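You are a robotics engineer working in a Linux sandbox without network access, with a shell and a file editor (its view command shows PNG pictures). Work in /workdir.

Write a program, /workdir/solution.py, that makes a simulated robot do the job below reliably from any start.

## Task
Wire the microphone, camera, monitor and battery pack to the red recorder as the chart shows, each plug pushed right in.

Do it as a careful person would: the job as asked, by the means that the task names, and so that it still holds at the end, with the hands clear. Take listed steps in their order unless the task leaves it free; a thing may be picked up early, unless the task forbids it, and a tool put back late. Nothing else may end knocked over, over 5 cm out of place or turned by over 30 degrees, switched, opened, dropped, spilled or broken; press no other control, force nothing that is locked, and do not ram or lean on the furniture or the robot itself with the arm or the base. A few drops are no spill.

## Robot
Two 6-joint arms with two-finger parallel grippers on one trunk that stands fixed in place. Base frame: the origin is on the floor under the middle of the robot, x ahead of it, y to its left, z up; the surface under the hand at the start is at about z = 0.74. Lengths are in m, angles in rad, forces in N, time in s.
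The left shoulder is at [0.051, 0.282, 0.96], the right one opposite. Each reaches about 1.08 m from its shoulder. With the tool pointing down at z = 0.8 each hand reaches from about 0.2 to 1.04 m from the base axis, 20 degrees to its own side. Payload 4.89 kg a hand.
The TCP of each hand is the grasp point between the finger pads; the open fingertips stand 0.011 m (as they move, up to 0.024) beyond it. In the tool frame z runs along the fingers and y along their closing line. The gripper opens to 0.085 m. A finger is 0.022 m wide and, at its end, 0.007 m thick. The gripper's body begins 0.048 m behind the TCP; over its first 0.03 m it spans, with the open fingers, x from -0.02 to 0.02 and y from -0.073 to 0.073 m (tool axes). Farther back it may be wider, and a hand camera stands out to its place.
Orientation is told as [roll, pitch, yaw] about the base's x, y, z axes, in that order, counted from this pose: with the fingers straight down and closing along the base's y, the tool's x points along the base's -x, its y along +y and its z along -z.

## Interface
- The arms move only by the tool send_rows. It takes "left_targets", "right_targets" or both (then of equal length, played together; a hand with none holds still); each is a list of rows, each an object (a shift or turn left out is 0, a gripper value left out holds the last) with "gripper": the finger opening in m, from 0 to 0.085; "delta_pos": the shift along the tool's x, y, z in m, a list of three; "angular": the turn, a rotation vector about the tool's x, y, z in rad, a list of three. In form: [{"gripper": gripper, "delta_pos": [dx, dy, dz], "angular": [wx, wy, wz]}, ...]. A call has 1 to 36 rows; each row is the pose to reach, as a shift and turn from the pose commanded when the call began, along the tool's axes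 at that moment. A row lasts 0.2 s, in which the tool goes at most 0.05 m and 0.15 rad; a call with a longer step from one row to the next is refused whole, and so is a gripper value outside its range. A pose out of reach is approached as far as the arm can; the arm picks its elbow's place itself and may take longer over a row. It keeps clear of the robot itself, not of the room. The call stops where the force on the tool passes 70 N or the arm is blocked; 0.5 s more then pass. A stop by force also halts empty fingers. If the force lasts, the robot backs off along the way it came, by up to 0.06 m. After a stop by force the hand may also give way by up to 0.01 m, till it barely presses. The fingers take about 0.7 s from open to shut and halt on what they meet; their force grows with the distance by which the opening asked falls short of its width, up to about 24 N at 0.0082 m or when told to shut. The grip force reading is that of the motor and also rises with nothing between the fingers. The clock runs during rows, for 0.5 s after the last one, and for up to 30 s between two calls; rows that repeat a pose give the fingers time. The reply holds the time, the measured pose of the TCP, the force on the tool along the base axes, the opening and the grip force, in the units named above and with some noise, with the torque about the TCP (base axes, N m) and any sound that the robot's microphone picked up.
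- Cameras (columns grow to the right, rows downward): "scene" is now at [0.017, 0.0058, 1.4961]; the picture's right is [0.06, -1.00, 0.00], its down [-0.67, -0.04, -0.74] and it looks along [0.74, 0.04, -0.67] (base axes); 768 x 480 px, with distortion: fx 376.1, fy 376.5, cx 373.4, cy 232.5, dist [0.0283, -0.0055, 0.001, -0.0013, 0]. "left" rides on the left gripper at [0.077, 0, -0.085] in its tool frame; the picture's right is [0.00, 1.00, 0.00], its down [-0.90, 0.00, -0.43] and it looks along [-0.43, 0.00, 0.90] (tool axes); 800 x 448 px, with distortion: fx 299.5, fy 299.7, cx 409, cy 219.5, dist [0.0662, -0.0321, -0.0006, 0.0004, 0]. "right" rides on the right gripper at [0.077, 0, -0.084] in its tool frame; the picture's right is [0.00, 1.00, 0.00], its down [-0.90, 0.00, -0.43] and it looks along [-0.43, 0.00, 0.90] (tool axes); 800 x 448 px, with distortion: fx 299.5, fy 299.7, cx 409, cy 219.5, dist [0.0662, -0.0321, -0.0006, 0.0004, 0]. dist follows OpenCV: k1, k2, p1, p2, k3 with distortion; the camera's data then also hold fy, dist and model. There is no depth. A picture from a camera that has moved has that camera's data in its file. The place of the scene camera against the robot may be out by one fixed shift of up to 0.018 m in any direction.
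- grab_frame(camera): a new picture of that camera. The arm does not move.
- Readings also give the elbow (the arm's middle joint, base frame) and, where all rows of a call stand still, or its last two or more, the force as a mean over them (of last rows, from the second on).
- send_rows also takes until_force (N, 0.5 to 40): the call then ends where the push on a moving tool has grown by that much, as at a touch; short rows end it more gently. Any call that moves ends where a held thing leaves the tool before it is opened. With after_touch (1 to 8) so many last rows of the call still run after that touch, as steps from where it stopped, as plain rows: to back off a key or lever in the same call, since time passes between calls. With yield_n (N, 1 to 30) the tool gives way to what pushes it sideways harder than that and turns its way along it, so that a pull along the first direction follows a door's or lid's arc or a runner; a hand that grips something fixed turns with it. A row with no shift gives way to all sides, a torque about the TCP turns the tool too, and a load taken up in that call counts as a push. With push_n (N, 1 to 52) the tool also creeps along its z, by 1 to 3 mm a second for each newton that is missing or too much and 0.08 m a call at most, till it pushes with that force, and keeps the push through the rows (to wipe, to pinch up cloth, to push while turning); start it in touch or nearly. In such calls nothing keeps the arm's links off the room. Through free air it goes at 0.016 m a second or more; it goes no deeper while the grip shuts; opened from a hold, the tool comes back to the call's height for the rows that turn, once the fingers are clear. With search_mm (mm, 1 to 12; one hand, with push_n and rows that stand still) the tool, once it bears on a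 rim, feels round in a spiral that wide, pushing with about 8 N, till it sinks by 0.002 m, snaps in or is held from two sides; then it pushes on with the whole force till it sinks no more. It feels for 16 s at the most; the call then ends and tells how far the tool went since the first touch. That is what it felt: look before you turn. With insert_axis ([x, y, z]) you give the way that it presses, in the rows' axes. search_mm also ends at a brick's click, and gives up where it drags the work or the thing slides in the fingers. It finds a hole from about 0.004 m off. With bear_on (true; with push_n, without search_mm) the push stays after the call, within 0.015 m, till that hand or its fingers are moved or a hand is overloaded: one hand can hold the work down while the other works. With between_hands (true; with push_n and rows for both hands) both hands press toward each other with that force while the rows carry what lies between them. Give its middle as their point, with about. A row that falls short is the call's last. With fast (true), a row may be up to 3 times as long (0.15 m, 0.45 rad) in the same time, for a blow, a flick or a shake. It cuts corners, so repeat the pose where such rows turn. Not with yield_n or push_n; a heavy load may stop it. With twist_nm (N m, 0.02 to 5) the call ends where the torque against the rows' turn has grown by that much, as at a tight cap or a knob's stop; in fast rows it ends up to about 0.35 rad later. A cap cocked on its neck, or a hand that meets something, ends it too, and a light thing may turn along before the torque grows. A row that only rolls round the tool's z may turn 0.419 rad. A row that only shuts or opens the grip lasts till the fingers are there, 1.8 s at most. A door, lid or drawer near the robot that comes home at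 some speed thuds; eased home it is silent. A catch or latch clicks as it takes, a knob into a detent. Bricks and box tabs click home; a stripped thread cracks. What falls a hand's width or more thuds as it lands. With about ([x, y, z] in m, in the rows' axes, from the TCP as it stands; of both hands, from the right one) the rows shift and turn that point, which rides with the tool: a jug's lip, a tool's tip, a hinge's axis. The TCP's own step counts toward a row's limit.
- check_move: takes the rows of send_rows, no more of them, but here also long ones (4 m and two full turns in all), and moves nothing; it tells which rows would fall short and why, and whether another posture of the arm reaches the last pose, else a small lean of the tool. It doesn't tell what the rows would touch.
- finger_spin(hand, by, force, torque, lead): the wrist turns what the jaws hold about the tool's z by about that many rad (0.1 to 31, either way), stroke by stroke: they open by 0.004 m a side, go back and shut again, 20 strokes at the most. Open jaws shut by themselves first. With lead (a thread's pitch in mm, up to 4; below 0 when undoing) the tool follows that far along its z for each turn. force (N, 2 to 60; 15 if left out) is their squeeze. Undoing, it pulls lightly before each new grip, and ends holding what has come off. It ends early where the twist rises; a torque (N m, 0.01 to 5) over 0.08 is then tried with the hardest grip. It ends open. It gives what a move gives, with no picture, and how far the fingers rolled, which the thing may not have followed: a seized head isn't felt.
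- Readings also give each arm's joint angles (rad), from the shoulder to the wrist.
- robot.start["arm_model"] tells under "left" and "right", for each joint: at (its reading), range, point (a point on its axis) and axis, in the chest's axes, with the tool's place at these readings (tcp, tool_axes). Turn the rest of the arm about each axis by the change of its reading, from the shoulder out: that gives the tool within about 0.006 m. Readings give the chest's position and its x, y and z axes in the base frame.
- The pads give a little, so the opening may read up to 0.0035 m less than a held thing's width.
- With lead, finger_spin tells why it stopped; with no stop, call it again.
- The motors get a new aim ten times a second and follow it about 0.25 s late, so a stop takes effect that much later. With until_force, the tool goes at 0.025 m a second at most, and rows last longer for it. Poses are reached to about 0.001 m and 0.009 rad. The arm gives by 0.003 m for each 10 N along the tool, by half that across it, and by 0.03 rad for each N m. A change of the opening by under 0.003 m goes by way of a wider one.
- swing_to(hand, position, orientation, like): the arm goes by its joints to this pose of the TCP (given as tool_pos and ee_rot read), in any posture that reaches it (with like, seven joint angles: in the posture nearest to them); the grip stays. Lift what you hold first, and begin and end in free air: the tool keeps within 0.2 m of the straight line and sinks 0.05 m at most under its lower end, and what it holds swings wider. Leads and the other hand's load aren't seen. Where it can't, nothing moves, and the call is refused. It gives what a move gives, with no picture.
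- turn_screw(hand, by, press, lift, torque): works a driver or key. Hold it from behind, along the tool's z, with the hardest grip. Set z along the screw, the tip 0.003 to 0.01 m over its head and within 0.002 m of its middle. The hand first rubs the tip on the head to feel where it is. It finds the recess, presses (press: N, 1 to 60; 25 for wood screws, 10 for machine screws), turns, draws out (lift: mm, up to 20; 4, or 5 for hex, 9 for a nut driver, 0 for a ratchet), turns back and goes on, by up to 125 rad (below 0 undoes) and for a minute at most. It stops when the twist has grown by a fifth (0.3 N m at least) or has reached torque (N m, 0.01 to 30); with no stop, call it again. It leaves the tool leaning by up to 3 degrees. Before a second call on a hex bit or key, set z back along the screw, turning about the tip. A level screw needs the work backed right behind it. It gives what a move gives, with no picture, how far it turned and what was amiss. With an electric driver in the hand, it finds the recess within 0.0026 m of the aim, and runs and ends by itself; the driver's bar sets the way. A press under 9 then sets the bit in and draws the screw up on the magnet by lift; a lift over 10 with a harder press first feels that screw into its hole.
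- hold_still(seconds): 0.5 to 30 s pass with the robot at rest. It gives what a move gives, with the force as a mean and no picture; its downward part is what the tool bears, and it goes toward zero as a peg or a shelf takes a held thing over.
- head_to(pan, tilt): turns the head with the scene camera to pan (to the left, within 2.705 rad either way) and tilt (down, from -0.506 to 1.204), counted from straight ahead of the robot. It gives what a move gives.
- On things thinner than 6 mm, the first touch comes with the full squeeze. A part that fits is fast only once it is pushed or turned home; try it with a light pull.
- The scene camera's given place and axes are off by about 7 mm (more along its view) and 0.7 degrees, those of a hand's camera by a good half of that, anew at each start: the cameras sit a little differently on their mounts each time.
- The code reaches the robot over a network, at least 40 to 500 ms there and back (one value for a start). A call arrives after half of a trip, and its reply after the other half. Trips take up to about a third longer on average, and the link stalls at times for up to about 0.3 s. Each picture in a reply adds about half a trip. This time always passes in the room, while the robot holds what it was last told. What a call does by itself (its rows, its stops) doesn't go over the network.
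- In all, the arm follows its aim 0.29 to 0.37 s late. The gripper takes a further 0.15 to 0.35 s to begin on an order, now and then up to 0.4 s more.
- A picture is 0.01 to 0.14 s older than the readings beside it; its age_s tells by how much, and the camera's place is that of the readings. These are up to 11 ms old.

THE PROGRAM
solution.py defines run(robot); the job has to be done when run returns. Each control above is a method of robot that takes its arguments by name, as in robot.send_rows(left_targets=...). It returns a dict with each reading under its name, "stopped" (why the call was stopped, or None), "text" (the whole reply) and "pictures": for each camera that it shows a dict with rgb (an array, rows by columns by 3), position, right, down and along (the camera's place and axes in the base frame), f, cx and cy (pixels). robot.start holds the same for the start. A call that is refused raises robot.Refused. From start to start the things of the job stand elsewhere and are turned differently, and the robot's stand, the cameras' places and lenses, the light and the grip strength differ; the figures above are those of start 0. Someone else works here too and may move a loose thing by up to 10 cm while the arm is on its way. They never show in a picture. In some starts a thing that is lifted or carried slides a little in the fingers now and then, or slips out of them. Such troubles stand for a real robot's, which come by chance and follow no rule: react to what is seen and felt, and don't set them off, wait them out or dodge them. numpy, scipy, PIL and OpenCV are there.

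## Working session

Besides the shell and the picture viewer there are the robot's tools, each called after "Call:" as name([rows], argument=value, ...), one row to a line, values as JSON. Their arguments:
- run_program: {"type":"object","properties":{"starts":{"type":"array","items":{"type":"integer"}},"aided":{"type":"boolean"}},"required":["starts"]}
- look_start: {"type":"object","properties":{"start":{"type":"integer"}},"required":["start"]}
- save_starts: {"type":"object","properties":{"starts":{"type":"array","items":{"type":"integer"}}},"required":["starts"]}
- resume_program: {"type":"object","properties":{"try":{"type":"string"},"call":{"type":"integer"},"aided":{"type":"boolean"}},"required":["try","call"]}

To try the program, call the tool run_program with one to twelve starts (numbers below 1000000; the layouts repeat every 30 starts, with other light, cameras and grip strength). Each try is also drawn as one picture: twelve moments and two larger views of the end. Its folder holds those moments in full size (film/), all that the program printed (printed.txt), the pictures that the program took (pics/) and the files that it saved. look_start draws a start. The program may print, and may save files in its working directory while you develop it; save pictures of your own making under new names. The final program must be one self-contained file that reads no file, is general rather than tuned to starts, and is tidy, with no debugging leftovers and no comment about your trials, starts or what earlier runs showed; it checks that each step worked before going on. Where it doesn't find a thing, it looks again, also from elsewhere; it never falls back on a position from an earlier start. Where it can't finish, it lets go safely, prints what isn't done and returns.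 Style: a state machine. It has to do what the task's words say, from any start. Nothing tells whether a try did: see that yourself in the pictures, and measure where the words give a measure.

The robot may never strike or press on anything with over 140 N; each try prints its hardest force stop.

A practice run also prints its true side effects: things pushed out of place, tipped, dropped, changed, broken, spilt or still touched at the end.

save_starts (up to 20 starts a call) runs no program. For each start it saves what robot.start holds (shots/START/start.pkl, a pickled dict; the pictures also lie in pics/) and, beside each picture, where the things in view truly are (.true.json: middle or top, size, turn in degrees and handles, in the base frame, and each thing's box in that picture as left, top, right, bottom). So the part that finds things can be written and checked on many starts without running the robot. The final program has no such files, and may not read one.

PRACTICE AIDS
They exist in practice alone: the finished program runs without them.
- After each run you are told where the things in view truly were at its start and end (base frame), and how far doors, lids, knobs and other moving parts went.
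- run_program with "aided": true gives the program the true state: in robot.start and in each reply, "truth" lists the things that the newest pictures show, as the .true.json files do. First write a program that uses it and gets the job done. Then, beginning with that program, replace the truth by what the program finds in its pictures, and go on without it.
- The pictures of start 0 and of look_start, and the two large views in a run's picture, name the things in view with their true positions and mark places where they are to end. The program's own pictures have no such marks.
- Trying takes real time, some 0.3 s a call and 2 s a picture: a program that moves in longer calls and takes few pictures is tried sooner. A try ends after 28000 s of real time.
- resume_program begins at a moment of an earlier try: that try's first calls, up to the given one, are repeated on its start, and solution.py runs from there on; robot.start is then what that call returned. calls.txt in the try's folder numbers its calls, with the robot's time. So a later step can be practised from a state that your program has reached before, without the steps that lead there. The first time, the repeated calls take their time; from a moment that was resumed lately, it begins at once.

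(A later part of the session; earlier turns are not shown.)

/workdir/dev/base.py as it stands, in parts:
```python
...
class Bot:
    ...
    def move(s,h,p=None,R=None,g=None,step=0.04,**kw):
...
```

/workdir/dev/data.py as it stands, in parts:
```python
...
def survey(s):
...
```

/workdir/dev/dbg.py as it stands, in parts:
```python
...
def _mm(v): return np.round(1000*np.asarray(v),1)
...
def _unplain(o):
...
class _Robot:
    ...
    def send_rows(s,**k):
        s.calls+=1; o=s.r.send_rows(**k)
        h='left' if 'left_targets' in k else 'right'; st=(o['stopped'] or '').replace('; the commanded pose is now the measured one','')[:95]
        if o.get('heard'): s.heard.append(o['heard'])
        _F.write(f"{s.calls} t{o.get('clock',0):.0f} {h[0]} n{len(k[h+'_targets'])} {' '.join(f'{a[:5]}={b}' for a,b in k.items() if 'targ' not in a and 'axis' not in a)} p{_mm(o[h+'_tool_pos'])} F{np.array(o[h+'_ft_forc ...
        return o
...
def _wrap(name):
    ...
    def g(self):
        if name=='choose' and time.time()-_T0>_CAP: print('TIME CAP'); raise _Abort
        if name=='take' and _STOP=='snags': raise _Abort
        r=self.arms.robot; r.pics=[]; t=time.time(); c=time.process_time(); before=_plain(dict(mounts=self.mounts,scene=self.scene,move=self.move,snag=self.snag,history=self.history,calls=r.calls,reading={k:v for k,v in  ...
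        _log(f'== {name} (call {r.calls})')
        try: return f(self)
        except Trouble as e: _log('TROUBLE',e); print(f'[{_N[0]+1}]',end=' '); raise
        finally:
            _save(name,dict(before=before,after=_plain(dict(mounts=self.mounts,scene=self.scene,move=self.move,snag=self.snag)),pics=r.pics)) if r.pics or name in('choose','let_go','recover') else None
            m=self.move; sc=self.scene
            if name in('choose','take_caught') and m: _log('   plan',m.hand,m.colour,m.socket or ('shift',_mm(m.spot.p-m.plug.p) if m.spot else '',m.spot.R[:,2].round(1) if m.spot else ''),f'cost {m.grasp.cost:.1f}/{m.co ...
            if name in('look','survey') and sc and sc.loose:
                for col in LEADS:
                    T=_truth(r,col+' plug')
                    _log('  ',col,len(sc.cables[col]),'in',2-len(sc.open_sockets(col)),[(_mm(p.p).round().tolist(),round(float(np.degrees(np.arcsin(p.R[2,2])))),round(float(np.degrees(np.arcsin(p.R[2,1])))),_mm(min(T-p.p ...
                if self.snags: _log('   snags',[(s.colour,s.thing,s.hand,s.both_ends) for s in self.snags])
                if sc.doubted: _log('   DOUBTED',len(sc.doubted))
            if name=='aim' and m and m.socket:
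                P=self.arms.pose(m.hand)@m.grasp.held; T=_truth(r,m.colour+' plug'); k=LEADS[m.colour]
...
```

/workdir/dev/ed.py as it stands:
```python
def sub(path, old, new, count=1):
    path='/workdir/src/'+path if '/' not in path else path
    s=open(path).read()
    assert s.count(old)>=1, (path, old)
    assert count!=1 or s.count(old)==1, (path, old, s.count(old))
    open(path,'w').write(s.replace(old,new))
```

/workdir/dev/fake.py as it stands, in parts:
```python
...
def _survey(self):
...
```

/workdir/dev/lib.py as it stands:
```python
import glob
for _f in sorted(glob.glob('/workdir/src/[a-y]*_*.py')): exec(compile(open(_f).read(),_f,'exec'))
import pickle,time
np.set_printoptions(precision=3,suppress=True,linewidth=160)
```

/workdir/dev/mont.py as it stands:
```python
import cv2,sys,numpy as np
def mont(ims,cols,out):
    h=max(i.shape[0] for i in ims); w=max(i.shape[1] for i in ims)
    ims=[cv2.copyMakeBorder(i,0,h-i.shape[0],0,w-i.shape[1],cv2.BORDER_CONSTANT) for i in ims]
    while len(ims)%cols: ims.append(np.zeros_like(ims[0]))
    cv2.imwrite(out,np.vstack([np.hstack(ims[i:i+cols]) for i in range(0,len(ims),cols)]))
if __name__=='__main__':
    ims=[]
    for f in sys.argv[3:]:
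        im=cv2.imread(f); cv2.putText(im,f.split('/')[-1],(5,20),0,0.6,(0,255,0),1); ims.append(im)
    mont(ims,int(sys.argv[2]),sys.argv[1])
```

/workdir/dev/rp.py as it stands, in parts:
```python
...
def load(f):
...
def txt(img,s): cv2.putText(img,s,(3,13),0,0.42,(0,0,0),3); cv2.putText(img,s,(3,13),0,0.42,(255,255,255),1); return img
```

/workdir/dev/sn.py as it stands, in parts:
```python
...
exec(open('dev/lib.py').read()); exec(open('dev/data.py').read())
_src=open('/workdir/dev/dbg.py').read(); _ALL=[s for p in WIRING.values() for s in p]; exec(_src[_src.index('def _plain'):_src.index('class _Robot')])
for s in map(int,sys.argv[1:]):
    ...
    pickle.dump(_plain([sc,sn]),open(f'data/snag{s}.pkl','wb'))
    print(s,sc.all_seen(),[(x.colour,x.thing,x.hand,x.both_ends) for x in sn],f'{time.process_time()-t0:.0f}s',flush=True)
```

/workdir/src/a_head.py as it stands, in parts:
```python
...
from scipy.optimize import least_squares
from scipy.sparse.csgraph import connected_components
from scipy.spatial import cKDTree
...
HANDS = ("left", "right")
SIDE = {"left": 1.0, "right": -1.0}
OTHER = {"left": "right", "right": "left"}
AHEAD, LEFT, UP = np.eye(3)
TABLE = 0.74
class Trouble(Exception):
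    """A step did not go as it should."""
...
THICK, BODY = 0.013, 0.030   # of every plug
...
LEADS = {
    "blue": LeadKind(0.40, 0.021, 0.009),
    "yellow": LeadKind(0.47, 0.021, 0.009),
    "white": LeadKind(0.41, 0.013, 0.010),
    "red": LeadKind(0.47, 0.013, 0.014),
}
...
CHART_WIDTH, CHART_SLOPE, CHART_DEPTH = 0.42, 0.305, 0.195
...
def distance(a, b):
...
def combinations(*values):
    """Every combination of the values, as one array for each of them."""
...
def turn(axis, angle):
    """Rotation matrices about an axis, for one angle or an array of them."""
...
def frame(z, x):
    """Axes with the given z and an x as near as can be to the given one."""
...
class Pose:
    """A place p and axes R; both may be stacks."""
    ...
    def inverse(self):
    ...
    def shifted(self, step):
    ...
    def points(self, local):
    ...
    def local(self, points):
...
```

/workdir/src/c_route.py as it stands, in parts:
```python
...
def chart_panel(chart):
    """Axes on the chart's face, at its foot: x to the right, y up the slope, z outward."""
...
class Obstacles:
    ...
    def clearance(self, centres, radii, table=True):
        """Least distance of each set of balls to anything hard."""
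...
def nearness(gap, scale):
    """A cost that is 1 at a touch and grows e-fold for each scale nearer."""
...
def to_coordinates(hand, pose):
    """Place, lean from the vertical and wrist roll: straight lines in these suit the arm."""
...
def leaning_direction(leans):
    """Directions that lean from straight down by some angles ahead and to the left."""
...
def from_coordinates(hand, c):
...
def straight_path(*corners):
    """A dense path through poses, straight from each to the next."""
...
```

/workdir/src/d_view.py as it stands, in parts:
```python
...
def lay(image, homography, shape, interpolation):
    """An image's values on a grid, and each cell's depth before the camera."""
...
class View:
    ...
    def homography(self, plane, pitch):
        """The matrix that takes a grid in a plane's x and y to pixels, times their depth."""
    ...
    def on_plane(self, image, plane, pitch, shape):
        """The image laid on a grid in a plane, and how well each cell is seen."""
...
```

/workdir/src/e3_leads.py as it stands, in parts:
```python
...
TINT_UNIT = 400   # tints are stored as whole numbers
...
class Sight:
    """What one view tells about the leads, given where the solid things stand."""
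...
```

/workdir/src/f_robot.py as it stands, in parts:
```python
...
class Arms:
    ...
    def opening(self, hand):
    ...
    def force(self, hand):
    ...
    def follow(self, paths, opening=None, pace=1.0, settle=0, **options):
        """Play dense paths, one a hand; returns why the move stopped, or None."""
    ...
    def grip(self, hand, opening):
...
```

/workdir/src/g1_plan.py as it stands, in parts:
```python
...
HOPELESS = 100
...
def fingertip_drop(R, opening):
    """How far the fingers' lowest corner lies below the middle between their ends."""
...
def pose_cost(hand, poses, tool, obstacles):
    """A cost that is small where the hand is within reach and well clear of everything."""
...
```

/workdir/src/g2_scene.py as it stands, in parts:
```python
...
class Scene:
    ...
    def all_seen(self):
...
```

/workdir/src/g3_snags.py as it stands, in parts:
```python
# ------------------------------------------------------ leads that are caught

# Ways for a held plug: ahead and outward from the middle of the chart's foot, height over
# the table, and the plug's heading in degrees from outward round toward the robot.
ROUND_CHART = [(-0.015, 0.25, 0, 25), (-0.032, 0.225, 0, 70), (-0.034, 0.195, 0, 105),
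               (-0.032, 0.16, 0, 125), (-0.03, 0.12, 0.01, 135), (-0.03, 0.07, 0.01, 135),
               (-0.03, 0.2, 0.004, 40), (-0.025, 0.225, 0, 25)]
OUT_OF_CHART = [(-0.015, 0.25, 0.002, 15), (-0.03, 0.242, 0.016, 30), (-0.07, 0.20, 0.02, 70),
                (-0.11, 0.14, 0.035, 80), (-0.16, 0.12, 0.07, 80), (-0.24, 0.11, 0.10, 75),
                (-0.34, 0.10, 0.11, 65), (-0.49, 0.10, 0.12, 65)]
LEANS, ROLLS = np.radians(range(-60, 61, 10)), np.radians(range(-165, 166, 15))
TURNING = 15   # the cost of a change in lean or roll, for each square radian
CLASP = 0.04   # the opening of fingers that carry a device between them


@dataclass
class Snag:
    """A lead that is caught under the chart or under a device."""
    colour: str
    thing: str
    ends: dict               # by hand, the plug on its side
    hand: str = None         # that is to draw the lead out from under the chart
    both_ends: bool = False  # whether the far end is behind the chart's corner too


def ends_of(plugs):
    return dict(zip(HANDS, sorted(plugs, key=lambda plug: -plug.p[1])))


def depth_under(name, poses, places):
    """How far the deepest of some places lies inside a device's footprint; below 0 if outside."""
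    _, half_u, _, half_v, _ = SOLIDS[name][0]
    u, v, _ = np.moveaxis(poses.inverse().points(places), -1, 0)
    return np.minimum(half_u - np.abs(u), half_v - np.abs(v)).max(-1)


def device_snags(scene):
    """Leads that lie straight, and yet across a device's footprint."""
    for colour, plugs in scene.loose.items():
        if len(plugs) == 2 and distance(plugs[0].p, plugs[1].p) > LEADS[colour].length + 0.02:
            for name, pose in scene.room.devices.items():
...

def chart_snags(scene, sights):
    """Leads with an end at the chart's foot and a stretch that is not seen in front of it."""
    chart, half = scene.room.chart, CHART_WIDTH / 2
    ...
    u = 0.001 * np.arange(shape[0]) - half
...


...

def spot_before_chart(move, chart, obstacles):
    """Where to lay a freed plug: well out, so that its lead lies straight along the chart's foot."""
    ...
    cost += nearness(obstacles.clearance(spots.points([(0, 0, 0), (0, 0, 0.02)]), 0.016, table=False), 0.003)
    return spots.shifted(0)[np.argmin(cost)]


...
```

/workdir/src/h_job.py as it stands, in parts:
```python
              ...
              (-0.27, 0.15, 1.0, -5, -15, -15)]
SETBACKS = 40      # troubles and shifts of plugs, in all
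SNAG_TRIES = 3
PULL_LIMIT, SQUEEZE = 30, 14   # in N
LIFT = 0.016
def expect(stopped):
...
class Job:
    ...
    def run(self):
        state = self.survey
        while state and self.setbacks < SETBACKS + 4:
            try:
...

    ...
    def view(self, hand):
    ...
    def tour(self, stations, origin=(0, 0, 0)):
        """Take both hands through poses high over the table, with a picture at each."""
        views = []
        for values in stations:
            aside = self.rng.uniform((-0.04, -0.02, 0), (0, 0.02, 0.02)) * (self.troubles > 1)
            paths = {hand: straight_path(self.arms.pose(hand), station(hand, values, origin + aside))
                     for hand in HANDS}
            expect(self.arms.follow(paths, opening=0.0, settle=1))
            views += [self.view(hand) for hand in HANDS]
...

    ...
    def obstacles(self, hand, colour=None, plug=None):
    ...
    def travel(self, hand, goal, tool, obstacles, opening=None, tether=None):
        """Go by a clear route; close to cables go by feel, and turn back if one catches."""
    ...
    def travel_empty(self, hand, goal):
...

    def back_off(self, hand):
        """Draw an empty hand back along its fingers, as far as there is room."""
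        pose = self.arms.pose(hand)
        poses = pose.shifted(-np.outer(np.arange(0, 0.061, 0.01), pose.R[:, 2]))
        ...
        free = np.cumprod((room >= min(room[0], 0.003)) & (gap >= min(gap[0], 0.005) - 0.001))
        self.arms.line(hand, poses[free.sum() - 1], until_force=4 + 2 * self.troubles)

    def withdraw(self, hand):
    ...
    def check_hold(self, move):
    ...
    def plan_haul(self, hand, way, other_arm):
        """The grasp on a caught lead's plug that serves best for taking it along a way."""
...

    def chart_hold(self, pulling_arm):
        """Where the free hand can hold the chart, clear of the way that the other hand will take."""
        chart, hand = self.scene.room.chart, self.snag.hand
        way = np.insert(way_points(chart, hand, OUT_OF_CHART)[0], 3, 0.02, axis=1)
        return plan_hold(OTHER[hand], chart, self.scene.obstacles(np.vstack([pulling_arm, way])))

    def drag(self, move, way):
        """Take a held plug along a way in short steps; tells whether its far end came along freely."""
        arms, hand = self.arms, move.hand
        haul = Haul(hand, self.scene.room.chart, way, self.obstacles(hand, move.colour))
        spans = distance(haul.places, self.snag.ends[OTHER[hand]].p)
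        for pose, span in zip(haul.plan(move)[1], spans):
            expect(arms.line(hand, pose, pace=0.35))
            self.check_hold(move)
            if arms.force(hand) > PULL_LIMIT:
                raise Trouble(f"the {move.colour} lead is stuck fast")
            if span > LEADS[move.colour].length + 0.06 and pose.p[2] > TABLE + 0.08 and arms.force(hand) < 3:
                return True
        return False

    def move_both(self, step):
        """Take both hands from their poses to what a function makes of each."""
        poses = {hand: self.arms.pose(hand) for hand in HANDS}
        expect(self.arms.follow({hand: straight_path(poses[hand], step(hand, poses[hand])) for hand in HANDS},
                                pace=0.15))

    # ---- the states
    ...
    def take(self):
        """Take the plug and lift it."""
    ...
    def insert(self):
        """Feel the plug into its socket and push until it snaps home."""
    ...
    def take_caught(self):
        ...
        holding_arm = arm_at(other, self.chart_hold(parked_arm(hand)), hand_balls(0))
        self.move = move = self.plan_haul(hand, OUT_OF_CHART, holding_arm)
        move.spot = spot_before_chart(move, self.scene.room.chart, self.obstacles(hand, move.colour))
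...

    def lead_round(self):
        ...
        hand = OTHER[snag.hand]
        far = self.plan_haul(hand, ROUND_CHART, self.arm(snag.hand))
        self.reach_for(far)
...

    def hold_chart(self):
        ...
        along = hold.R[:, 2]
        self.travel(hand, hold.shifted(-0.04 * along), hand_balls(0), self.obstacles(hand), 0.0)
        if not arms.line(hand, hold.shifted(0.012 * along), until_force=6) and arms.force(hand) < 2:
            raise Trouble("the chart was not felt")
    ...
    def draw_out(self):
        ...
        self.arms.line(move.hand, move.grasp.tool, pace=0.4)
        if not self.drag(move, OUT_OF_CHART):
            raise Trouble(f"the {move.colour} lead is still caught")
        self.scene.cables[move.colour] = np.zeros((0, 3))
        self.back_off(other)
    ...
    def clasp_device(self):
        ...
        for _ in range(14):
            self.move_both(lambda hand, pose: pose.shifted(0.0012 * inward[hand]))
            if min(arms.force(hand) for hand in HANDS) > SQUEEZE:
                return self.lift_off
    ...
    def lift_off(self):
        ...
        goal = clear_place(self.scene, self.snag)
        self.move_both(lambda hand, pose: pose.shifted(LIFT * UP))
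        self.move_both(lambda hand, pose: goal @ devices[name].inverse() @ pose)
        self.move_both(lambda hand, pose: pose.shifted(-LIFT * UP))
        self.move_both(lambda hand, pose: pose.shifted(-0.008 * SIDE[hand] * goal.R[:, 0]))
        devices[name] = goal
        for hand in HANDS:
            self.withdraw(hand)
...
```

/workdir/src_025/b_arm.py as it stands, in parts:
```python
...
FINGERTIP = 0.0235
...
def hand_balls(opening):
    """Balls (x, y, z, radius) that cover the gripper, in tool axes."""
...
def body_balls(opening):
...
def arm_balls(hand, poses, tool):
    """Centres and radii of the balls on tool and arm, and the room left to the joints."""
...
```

```bash
cd /workdir; python3 - <<'EOF'
exec(open('/workdir/dev/ed.py').read())
sub('a_head.py','from scipy.sparse.csgraph import connected_components','from scipy.sparse.csgraph import connected_components, dijkstra')
s=open('src/g3_snags.py').read()
a=s.index('def depth_under'); b=s.index('def chart_snags'); c=s.index('def spot_before_chart')
head='''# ------------------------------------------------------ leads that are caught

# Ways for a held plug: ahead and outward from the middle of the chart's foot, height over
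# the table, and the plug's heading in degrees from outward round toward the robot.
ROUND_CORNER = [(-0.012, 0.25, 0.002, 20), (-0.026, 0.236, 0.010, 50), (-0.034, 0.218, 0.016, 80),
                (-0.036, 0.198, 0.018, 105)]
ALONG_FOOT = [(-0.015, 0.25, 0, 25), (-0.032, 0.225, 0, 70), (-0.034, 0.195, 0, 105), (-0.032, 0.16, 0, 125),
              (-0.03, 0.12, 0.01, 135), (-0.03, 0.06, 0.01, 135), (-0.03, 0.18, 0.004, 45)]
LED_ROUND = 0.135   # how far out the lead enters the chart after its plug has gone along the foot
LEANS, ROLLS = np.radians(range(-60, 61, 10)), np.radians(range(-165, 166, 15))
CLASP = 0.04        # the opening of fingers that carry a device between them


@dataclass
class Snag:
    """A lead that is caught under a device, or in the chart; the dicts go by the hand on each side."""
    colour: str
    thing: str
    ends: dict             # the plug
    entries: dict = None   # how far out from the chart's middle the lead goes in
    free: dict = None      # the length of the lead from the plug to there

    @property
    def both_ends(self):
        return min(self.entries.values()) > CHART_WIDTH / 2 - 0.045

    @property
    def hand(self):
        """The hand that is to peel the lead out of the chart."""
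        return "left" if self.both_ends else max(self.entries, key=self.entries.get)

    def peeling(self, chart):
        """A way that keeps the lead square to the chart's foot, and the length that is free at its end."""
        hand, plug = self.hand, self.ends[self.hand]
        entry, far_entry = self.entries[hand], LED_ROUND if self.both_ends else self.entries[OTHER[hand]]
        u, ahead, height = chart.local(plug.p)
        x, y, _ = plug.R[:, 2] @ chart.R
        heading = np.degrees(np.arctan2(SIDE[hand] * -x, -y))
        way = [(min(ahead, -0.025), -SIDE[hand] * u, height + 0.015, 90 - heading)]
        if entry > CHART_WIDTH / 2 - 0.02 and ahead > -0.03:
            way = ROUND_CORNER
        lengths = np.arange(self.free[hand] + 0.015, LEADS[self.colour].length + 0.02, 0.022)
        angles = np.interp(lengths, (0.05, 0.4), (108, 83))
        heights = np.minimum(0.42 * lengths, 0.095)
        reach = np.sqrt(lengths ** 2 - heights ** 2)
        outs = entry + self.free[hand] - lengths + reach * np.cos(np.radians(angles))
        line = np.column_stack([0.005 - reach * np.sin(np.radians(angles)), np.maximum(outs, -0.11), heights, angles])
        return np.vstack([way, line]), self.free[hand] + entry + far_entry


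def ends_of(plugs):
    return dict(zip(HANDS, sorted(plugs, key=lambda plug: -plug.p[1])))


'''
mid='''def along_foot(sights, chart, colour):
    """Places on the table close before the chart where a lead's colour is seen."""
    strip, shape = chart @ Pose(np.array([-CHART_WIDTH / 2, -0.02, 0.002]), np.eye(3)), (420, 24)
    tints, weights = 0, 1e-3
    for sight in sights:
        laid, weight = sight.view.on_plane(sight.tints[colour] / TINT_UNIT, strip, 0.001, shape)
        free, depth = lay(sight.depth, sight.view.homography(strip, 0.001), shape, cv2.INTER_NEAREST)
        tints, weights = tints + laid * weight * (depth < free), weights + weight * (depth < free)
    j, i = np.nonzero(tints / weights > 0.6)
    return strip.points(0.001 * np.column_stack([i, j, 0 * i]))


def chart_snags(scene, sights):
    """Leads that can be followed from both plugs to the chart, and no further."""
    chart, half = scene.room.chart, CHART_WIDTH / 2
    for colour, plugs in scene.loose.items():
        if len(plugs) < 2:
            continue
        ends = ends_of(plugs)
        seen = np.vstack([scene.cables[colour], along_foot(sights, chart, colour)])
        places = np.vstack([[ends[hand].p for hand in HANDS], 0.004 * np.unique(np.round(seen / 0.004), axis=0)])
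        tree = cKDTree(places)
        lengths = dijkstra(tree.sparse_distance_matrix(tree, 0.022), indices=[0, 1])
        last = np.argmax(np.nan_to_num(lengths, posinf=0), 1)
        u, ahead, _ = chart.local(places[last]).T
        outs = u * [-1, 1]
        if np.isinf(lengths[0, 1]) and ahead.min() > -0.015 and outs.max() < half + 0.05 and outs.sum() > 0.02:
            entries = np.minimum(outs, half)
            free = lengths[[0, 1], last] + outs - entries
            yield Snag(colour, "chart", ends, dict(zip(HANDS, entries)), dict(zip(HANDS, free)))


def way_points(chart, hand, way):
    """Places and headings along a way, in the base frame and at short steps."""
    way = np.array(way, float)
    steps = np.maximum(distance(way[1:, :3], way[:-1, :3]) / 0.035, np.abs(np.diff(way[:, 3])) / 32)
    legs = [np.linspace(a, b, int(count) + 2)[1:] for a, b, count in zip(way, way[1:], steps)]
    ahead, out, height, heading = np.vstack([way[0], *legs]).T
    heading = np.radians(heading)
    return (chart.points(np.column_stack([-SIDE[hand] * out, ahead, height + 0.002])),
            np.column_stack([-SIDE[hand] * np.cos(heading), -np.sin(heading), 0 * heading]) @ chart.R.T)


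def turning_cost(angles):
    return 2 * angles ** 2 + 6 * angles ** 4


class Haul:
    """Every lean and wrist roll that a hand may have while its fingertips follow a way."""

    def __init__(self, hand, chart, way, obstacles):
        self.hand, self.angles = hand, combinations(LEANS, LEANS, ROLLS).T
        self.places, headings = way_points(chart, hand, way)
        self.stages, fingers = [], leaning_direction(self.angles[:, :2])
        for place, heading in zip(self.places, headings):
            poses = from_coordinates(hand, np.column_stack([place - FINGERTIP * fingers, self.angles]))
            poses = poses.shifted(np.outer(fingertip_drop(poses.R, THICK), UP))
            centres, radii, room = arm_balls(hand, poses, body_balls(THICK))
            cost = nearness(obstacles.clearance(centres, radii) - 0.008, 0.006) + nearness(room - 0.004, 0.002)
            self.stages.append((poses, cost, heading, place[2] - TABLE))

    def plan(self, move):
        """The cost of taking a held plug along the way, and the best tool poses for it."""
        values, later = [], np.zeros((len(LEANS), len(LEANS), len(ROLLS)))
        for poses, cost, heading, height in reversed(self.stages):
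            plug = poses.R @ move.grasp.held.R
            slope, twist = np.abs(plug[:, 2, 2]), 1 - plug[:, 2] @ move.plug.R[2]
            # Close to the chart little cable is free to bend, so that the heading counts most there.
            cost = cost + (12 if height < 0.03 else 2) * (1 - plug[..., 2] @ heading) + twist
            cost += 300 * np.maximum(0.028 * slope - 0.004 - height, 0)
            later = cost.reshape(later.shape) + later
            values.insert(0, later.ravel())
            for axis, angles in enumerate((LEANS, LEANS, ROLLS)):
                turns = turning_cost(np.subtract.outer(angles, angles))
                later = np.moveaxis((np.moveaxis(later, axis, -1)[..., None, :] + turns).min(-1), -1, axis)
        angles, totals, path = to_coordinates(self.hand, move.grasp.tool)[3:], [], []
        for value, (poses, *_) in zip(values, self.stages):
            value = value + turning_cost(self.angles - angles).sum(1)
            angles = self.angles[np.argmin(value)]
            totals.append(value.min())
            path.append(poses[np.argmin(value)])
        return totals[0], path


def plan_hold(hand, chart, obstacles):
    """A pose for the shut fingers low on the chart's face, leaning away from the other hand."""
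    across, lean, bearing, roll = combinations(np.arange(0, 0.115, 0.014), np.radians(range(25, 61, 5)),
                                               np.radians(range(-10, 71, 10)), np.arange(4) * np.pi / 2)
    places = chart_panel(chart).points(np.column_stack([-SIDE[hand] * across, 0 * across + 0.045, 0 * across]))
    z = leaning_direction(np.column_stack([np.cos(bearing), -SIDE[hand] * np.sin(bearing)]) * lean[:, None])
    poses = Pose(places - FINGERTIP * z, frame(z, -AHEAD) @ turn(UP, roll))
    cost = 20 * np.abs(across - 0.06) + z[:, 2] + 2 * np.abs(z[:, 1] + 0.4 * SIDE[hand])
    cost += pose_cost(hand, poses, body_balls(0), obstacles)
    cost += HOPELESS * (arm_balls(hand, poses.shifted(0.015 * z), body_balls(0))[2] < 0.003)
    if cost.min() > HOPELESS:
        raise Trouble(f"the {hand} hand finds no place to hold the chart")
    return poses[np.argmin(cost)]


'''
open('src/g3_snags.py','w').write(head+s[a:b]+mid+s[c:])
sub('g3_snags.py','return spots.shifted(0)[np.argmin(cost)]','return spots.shifted(0)[np.argmin(cost)]')

s=open('src/h_job.py').read()
a=s.index('    def chart_hold('); b=s.index('    def move_both')
s=s[:a]+'''    def chart_hold(self, pulling_arm):
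        """Where the free hand can hold the chart, clear of the way that the other hand will take."""
        chart, hand = self.scene.room.chart, self.snag.hand
        way = np.insert(way_points(chart, hand, self.snag.peeling(chart)[0])[0], 3, 0.01, axis=1)
        return plan_hold(OTHER[hand], chart, self.scene.obstacles(np.vstack([pulling_arm, way])))

    def drag(self, move, way, caught=np.inf):
        """Take a held plug along a way in short steps, until it runs free beyond a caught length."""
        arms, hand, chart = self.arms, move.hand, self.scene.room.chart
        haul = Haul(hand, chart, way, self.obstacles(hand, move.colour))
        for pose, place in zip(haul.plan(move)[1], haul.places):
            expect(arms.line(hand, pose, pace=0.35))
            self.check_hold(move)
            if arms.force(hand) > PULL_LIMIT:
                raise Trouble(f"the {move.colour} lead is stuck fast")
            if np.hypot(*chart.local(place)[1:]) > caught + 0.05 and arms.force(hand) < 2.5:
                break

'''+s[b:]
s=s.replace('''self.plan_haul(hand, OUT_OF_CHART, holding_arm)''','''self.plan_haul(hand, self.snag.peeling(self.scene.room.chart)[0], holding_arm)''')
s=s.replace('ROUND_CHART','ALONG_FOOT')
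s=s.replace('''        if not self.drag(move, OUT_OF_CHART):
            raise Trouble(f"the {move.colour} lead is still caught")
''','''        self.drag(move, *self.snag.peeling(self.scene.room.chart))
        if self.arms.force(move.hand) > 4:
            raise Trouble(f"the {move.colour} lead is still caught")
''')
s=s.replace('''        self.travel(hand, hold.shifted(-0.04 * along), hand_balls(0), self.obstacles(hand), 0.0)
''','''        self.travel_empty(hand, hold.shifted(-0.04 * along))
        self.shut(hand)
''')
s=s.replace('''    def back_off(self, hand):
        """Draw an empty hand back along its fingers, as far as there is room."""
''','''    def shut(self, hand):
        """Close an empty hand."""
        if self.arms.opening(hand) > 0.002 and self.arms.grip(hand, 0.0) > 0.003:
            self.arms.grip(hand, 0.05)
            raise Trouble(f"the {hand} hand is not empty")

    def back_off(self, hand):
        """Draw an empty hand back along its fingers as far as there is room; by feel, once clear of a plug."""
''')
s=s.replace('''        self.arms.line(hand, poses[free.sum() - 1], until_force=4 + 2 * self.troubles)
''','''        self.arms.line(hand, poses[min(free.sum() - 1, 3)], pace=0.4)
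        if free.sum() > 4:
            self.arms.line(hand, poses[free.sum() - 1], until_force=4 + 2 * self.troubles)
''')
s=s.replace('''        views = []
        for values in stations:
''','''        views = []
        for hand in HANDS:
            self.shut(hand)
        for values in stations:
''')
s=s.replace("expect(self.arms.follow(paths, opening=0.0, settle=1))","expect(self.arms.follow(paths, settle=1))")
s=s.replace('''    def move_both(self, step):
        """Take both hands from their poses to what a function makes of each."""
        poses = {hand: self.arms.pose(hand) for hand in HANDS}
        expect(self.arms.follow({hand: straight_path(poses[hand], step(hand, poses[hand])) for hand in HANDS},
                                pace=0.15))
''','''    def move_both(self, step, opening=None):
        """Take both hands slowly from their poses to what a function makes of each."""
        poses = {hand: self.arms.pose(hand) for hand in HANDS}
        paths = {hand: straight_path(pose, step(hand, pose)) for hand, pose in poses.items()}
        return self.arms.follow(paths, opening, pace=0.15)
''')
s=s.replace('''            self.move_both(lambda hand, pose: pose.shifted(0.0012 * inward[hand]))
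''','''            expect(self.move_both(lambda hand, pose: pose.shifted(0.0012 * inward[hand])))
''')
s=s.replace('''        self.move_both(lambda hand, pose: pose.shifted(LIFT * UP))
        self.move_both(lambda hand, pose: goal @ devices[name].inverse() @ pose)
        self.move_both(lambda hand, pose: pose.shifted(-LIFT * UP))
        self.move_both(lambda hand, pose: pose.shifted(-0.008 * SIDE[hand] * goal.R[:, 0]))
        devices[name] = goal
''','''        expect(self.move_both(lambda hand, pose: pose.shifted(LIFT * UP)))
        expect(self.move_both(lambda hand, pose: goal @ devices[name].inverse() @ pose))
        devices[name] = goal
        expect(self.move_both(lambda hand, pose: pose.shifted(-LIFT * UP)))
        self.move_both(lambda hand, pose: pose.shifted(-0.008 * SIDE[hand] * goal.R[:, 0]), CLASP + 0.006)
''')
s=s.replace("while state and self.setbacks < SETBACKS + 4:","while state and self.setbacks < SETBACKS + 4 and self.troubles < TROUBLES:")
s=s.replace('''SETBACKS = 40      # troubles and shifts of plugs, in all
''','''SETBACKS = 40      # troubles and shifts of plugs, in all
TROUBLES = 12      # in a row
''')
open('src/h_job.py','w').write(s)
sub('dev/dbg.py',"""        s.calls+=1; o=s.r.send_rows(**k)""","""        if time.time()-_T0>_CAP: print('TIME CAP'); raise _Abort
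        s.calls+=1; o=s.r.send_rows(**k)""")
sub('dev/dbg.py',"(s.colour,s.thing,s.hand,s.both_ends)","(s.colour,s.thing,s.entries and _mm([*s.entries.values(),*s.free.values()]))")
sub('dev/sn.py',"(x.colour,x.thing,x.hand,x.both_ends)","(x.colour,x.thing,x.entries and (x.hand,bool(x.both_ends),np.round([*x.entries.values(),*x.free.values()],3).tolist()))")
EOF
cat > dev/sn2.py <<'EOF'
# snag detection on saved surveys of runs
exec(open('dev/lib.py').read()); exec(open('dev/rp.py').read())
for arg in sys.argv[1:]:
    r,s=arg.split(':')
    for f in sorted(glob.glob(f'runs/{int(r):03d}_start{s}/*_survey.pkl'))[1:4]:
        try: b,a,V=load(f)
        except Exception as e: print(f,e); continue
        sc=a['scene']
        if not sc: continue
        S=[Sight(v,sc.room) for v in V]
        print(s,f[-14:-11],sc.all_seen(),[(x.colour,x.hand,bool(x.both_ends),np.round([*x.entries.values(),*x.free.values()],3).tolist()) for x in chart_snags(sc,S)],flush=True)
EOF
(python3 dev/sn.py $(seq 0 19) > /tmp/sn_a.txt 2>&1 &) ; python3 dev/sn.py $(seq 20 29) > /tmp/sn_b.txt 2>&1; python3 dev/sn2.py 26:92 26:96 26:101 26:102 26:103 26:106 26:107 26:115 26:116 26:119 > /tmp/c.txt 2>&1; sleep 10; cat /tmp/sn_a.txt /tmp/sn_b.txt /tmp/c.txt
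```

```text
0 True [] 13s
1 True [] 12s
2 True [('red', 'chart', ('right', False, [0.155, 0.209, 0.101, 0.065]))] 12s
3 True [] 12s
4 True [] 12s
5 True [] 11s
6 True [('blue', 'recorder', None)] 12s
7 True [] 11s
8 True [('blue', 'battery', None)] 10s
9 True [] 12s
10 True [] 12s
11 True [] 12s
12 True [('red', 'chart', ('left', False, [0.21, -0.155, 0.155, 0.306]))] 12s
13 True [] 12s
14 True [] 10s
15 True [] 12s
20 True [] 13s
21 True [] 12s
22 True [] 13s
23 True [] 12s
24 True [] 11s
25 True [] 11s
26 True [] 12s
27 True [] 11s
28 True [] 11s
29 True [('blue', 'recorder', None), ('red', 'chart', ('right', False, [-0.059, 0.21, 0.271, 0.104]))] 12s
92 005 False []
96 004 True []
96 009 True []
96 014 True []
101 006 True []
101 013 True []
102 005 True []
103 005 True []
106 005 True []
107 006 True []
107 011 False []
115 005 True []
115 009 True []
115 013 True []
116 006 True []
119 003 True [('red', 'right', False, [-0.059, 0.21, 0.271, 0.102])]
119 007 True [('red', 'right', False, [-0.051, 0.175, 0.287, 0.073])]
```

```bash
cd /workdir; cat /tmp/sn_a.txt | tail -5; cat > dev/sn3.py <<'EOF'
exec(open('dev/lib.py').read()); exec(open('dev/data.py').read()); exec(open('dev/rp.py').read())
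ims=[]
for s in map(int,sys.argv[1:]):
    V,X=survey(s); sc,_=_unplain(pickle.load(open(f'data/snag{s}.pkl','rb'))); S=[Sight(v,sc.room) for v in V]; chart=sc.room.chart
    ends=ends_of(sc.loose['red']); foot=along_foot(S,chart,'red'); pickle.dump(foot,open(f'data/foot{s}.pkl','wb'))
    seen=np.vstack([sc.cables['red'],foot])
    places=np.vstack([[ends[h].p for h in HANDS],0.004*np.unique(np.round(seen/0.004),axis=0)]); tree=cKDTree(places)
    L=dijkstra(tree.sparse_distance_matrix(tree,0.022),indices=[0,1]); last=np.argmax(np.nan_to_num(L,posinf=0),1)
    print(s,L[0,1],chart.local(places[last]).round(3).tolist(),L[[0,1],last].round(3))
    im=np.zeros((130,700,3),np.uint8); px=lambda p:(int(350+1000*chart.local(p)[0]),int(65-1000*chart.local(p)[1]))
    cv2.line(im,(140,65),(560,65),(90,90,90))
    for p in sc.cables['red']: im[np.clip(px(p)[1],0,129),np.clip(px(p)[0],0,699)]=(0,0,255)
    for p in foot: im[px(p)[1],px(p)[0]]=(0,255,255)
    for p in places[last]: cv2.circle(im,px(p),4,(0,255,0))
    ims.append(txt(im,str(s)))
mont(ims,2,'view/a.png')
EOF
python3 dev/sn3.py 6 9 11 13 14 16 17 19 21 23 24 25 26 27
```

```text
15 True [] 12s
16 True [('red', 'chart', ('right', False, [-0.005, 0.189, 0.256, 0.091]))] 12s
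17 True [] 11s
18 True [] 9s
19 True [] 8s
6 inf [[-0.181, -0.027, 0.06], [0.175, -0.017, 0.04]] [0.102 0.089]
9 inf [[-0.185, -0.027, 0.052], [0.187, 0.004, 0.052]] [0.091 0.092]
11 inf [[-0.197, -0.031, 0.04], [0.171, -0.015, 0.052]] [0.078 0.109]
13 inf [[0.065, 0.004, 0.004], [0.173, -0.036, 0.052]] [0.324 0.105]
14 inf [[0.094, 0.003, 0.004], [0.174, -0.017, 0.036]] [0.351 0.093]
16 inf [[0.005, 0.005, 0.004], [0.189, -0.002, 0.048]] [0.256 0.091]
17 inf [[-0.197, -0.019, 0.044], [0.175, -0.016, 0.052]] [0.087 0.097]
19 inf [[-0.193, -0.016, 0.048], [0.179, -0.026, 0.052]] [0.083 0.098]
21 inf [[-0.19, -0.022, 0.052], [0.182, -0.01, 0.052]] [0.086 0.097]
23 inf [[-0.182, -0.025, 0.056], [0.174, 0.001, 0.004]] [0.099 0.082]
24 inf [[-0.192, -0.02, 0.052], [0.148, 0.003, 0.004]] [0.089 0.11 ]
25 inf [[0.149, 0.003, 0.004], [0.193, -0.025, 0.064]] [0.347 0.14 ]
26 inf [[-0.194, -0.037, 0.048], [0.178, -0.028, 0.04]] [0.09  0.091]
27 inf [[0.017, 0.002, 0.004], [0.181, -0.018, 0.052]] [0.28  0.092]
```

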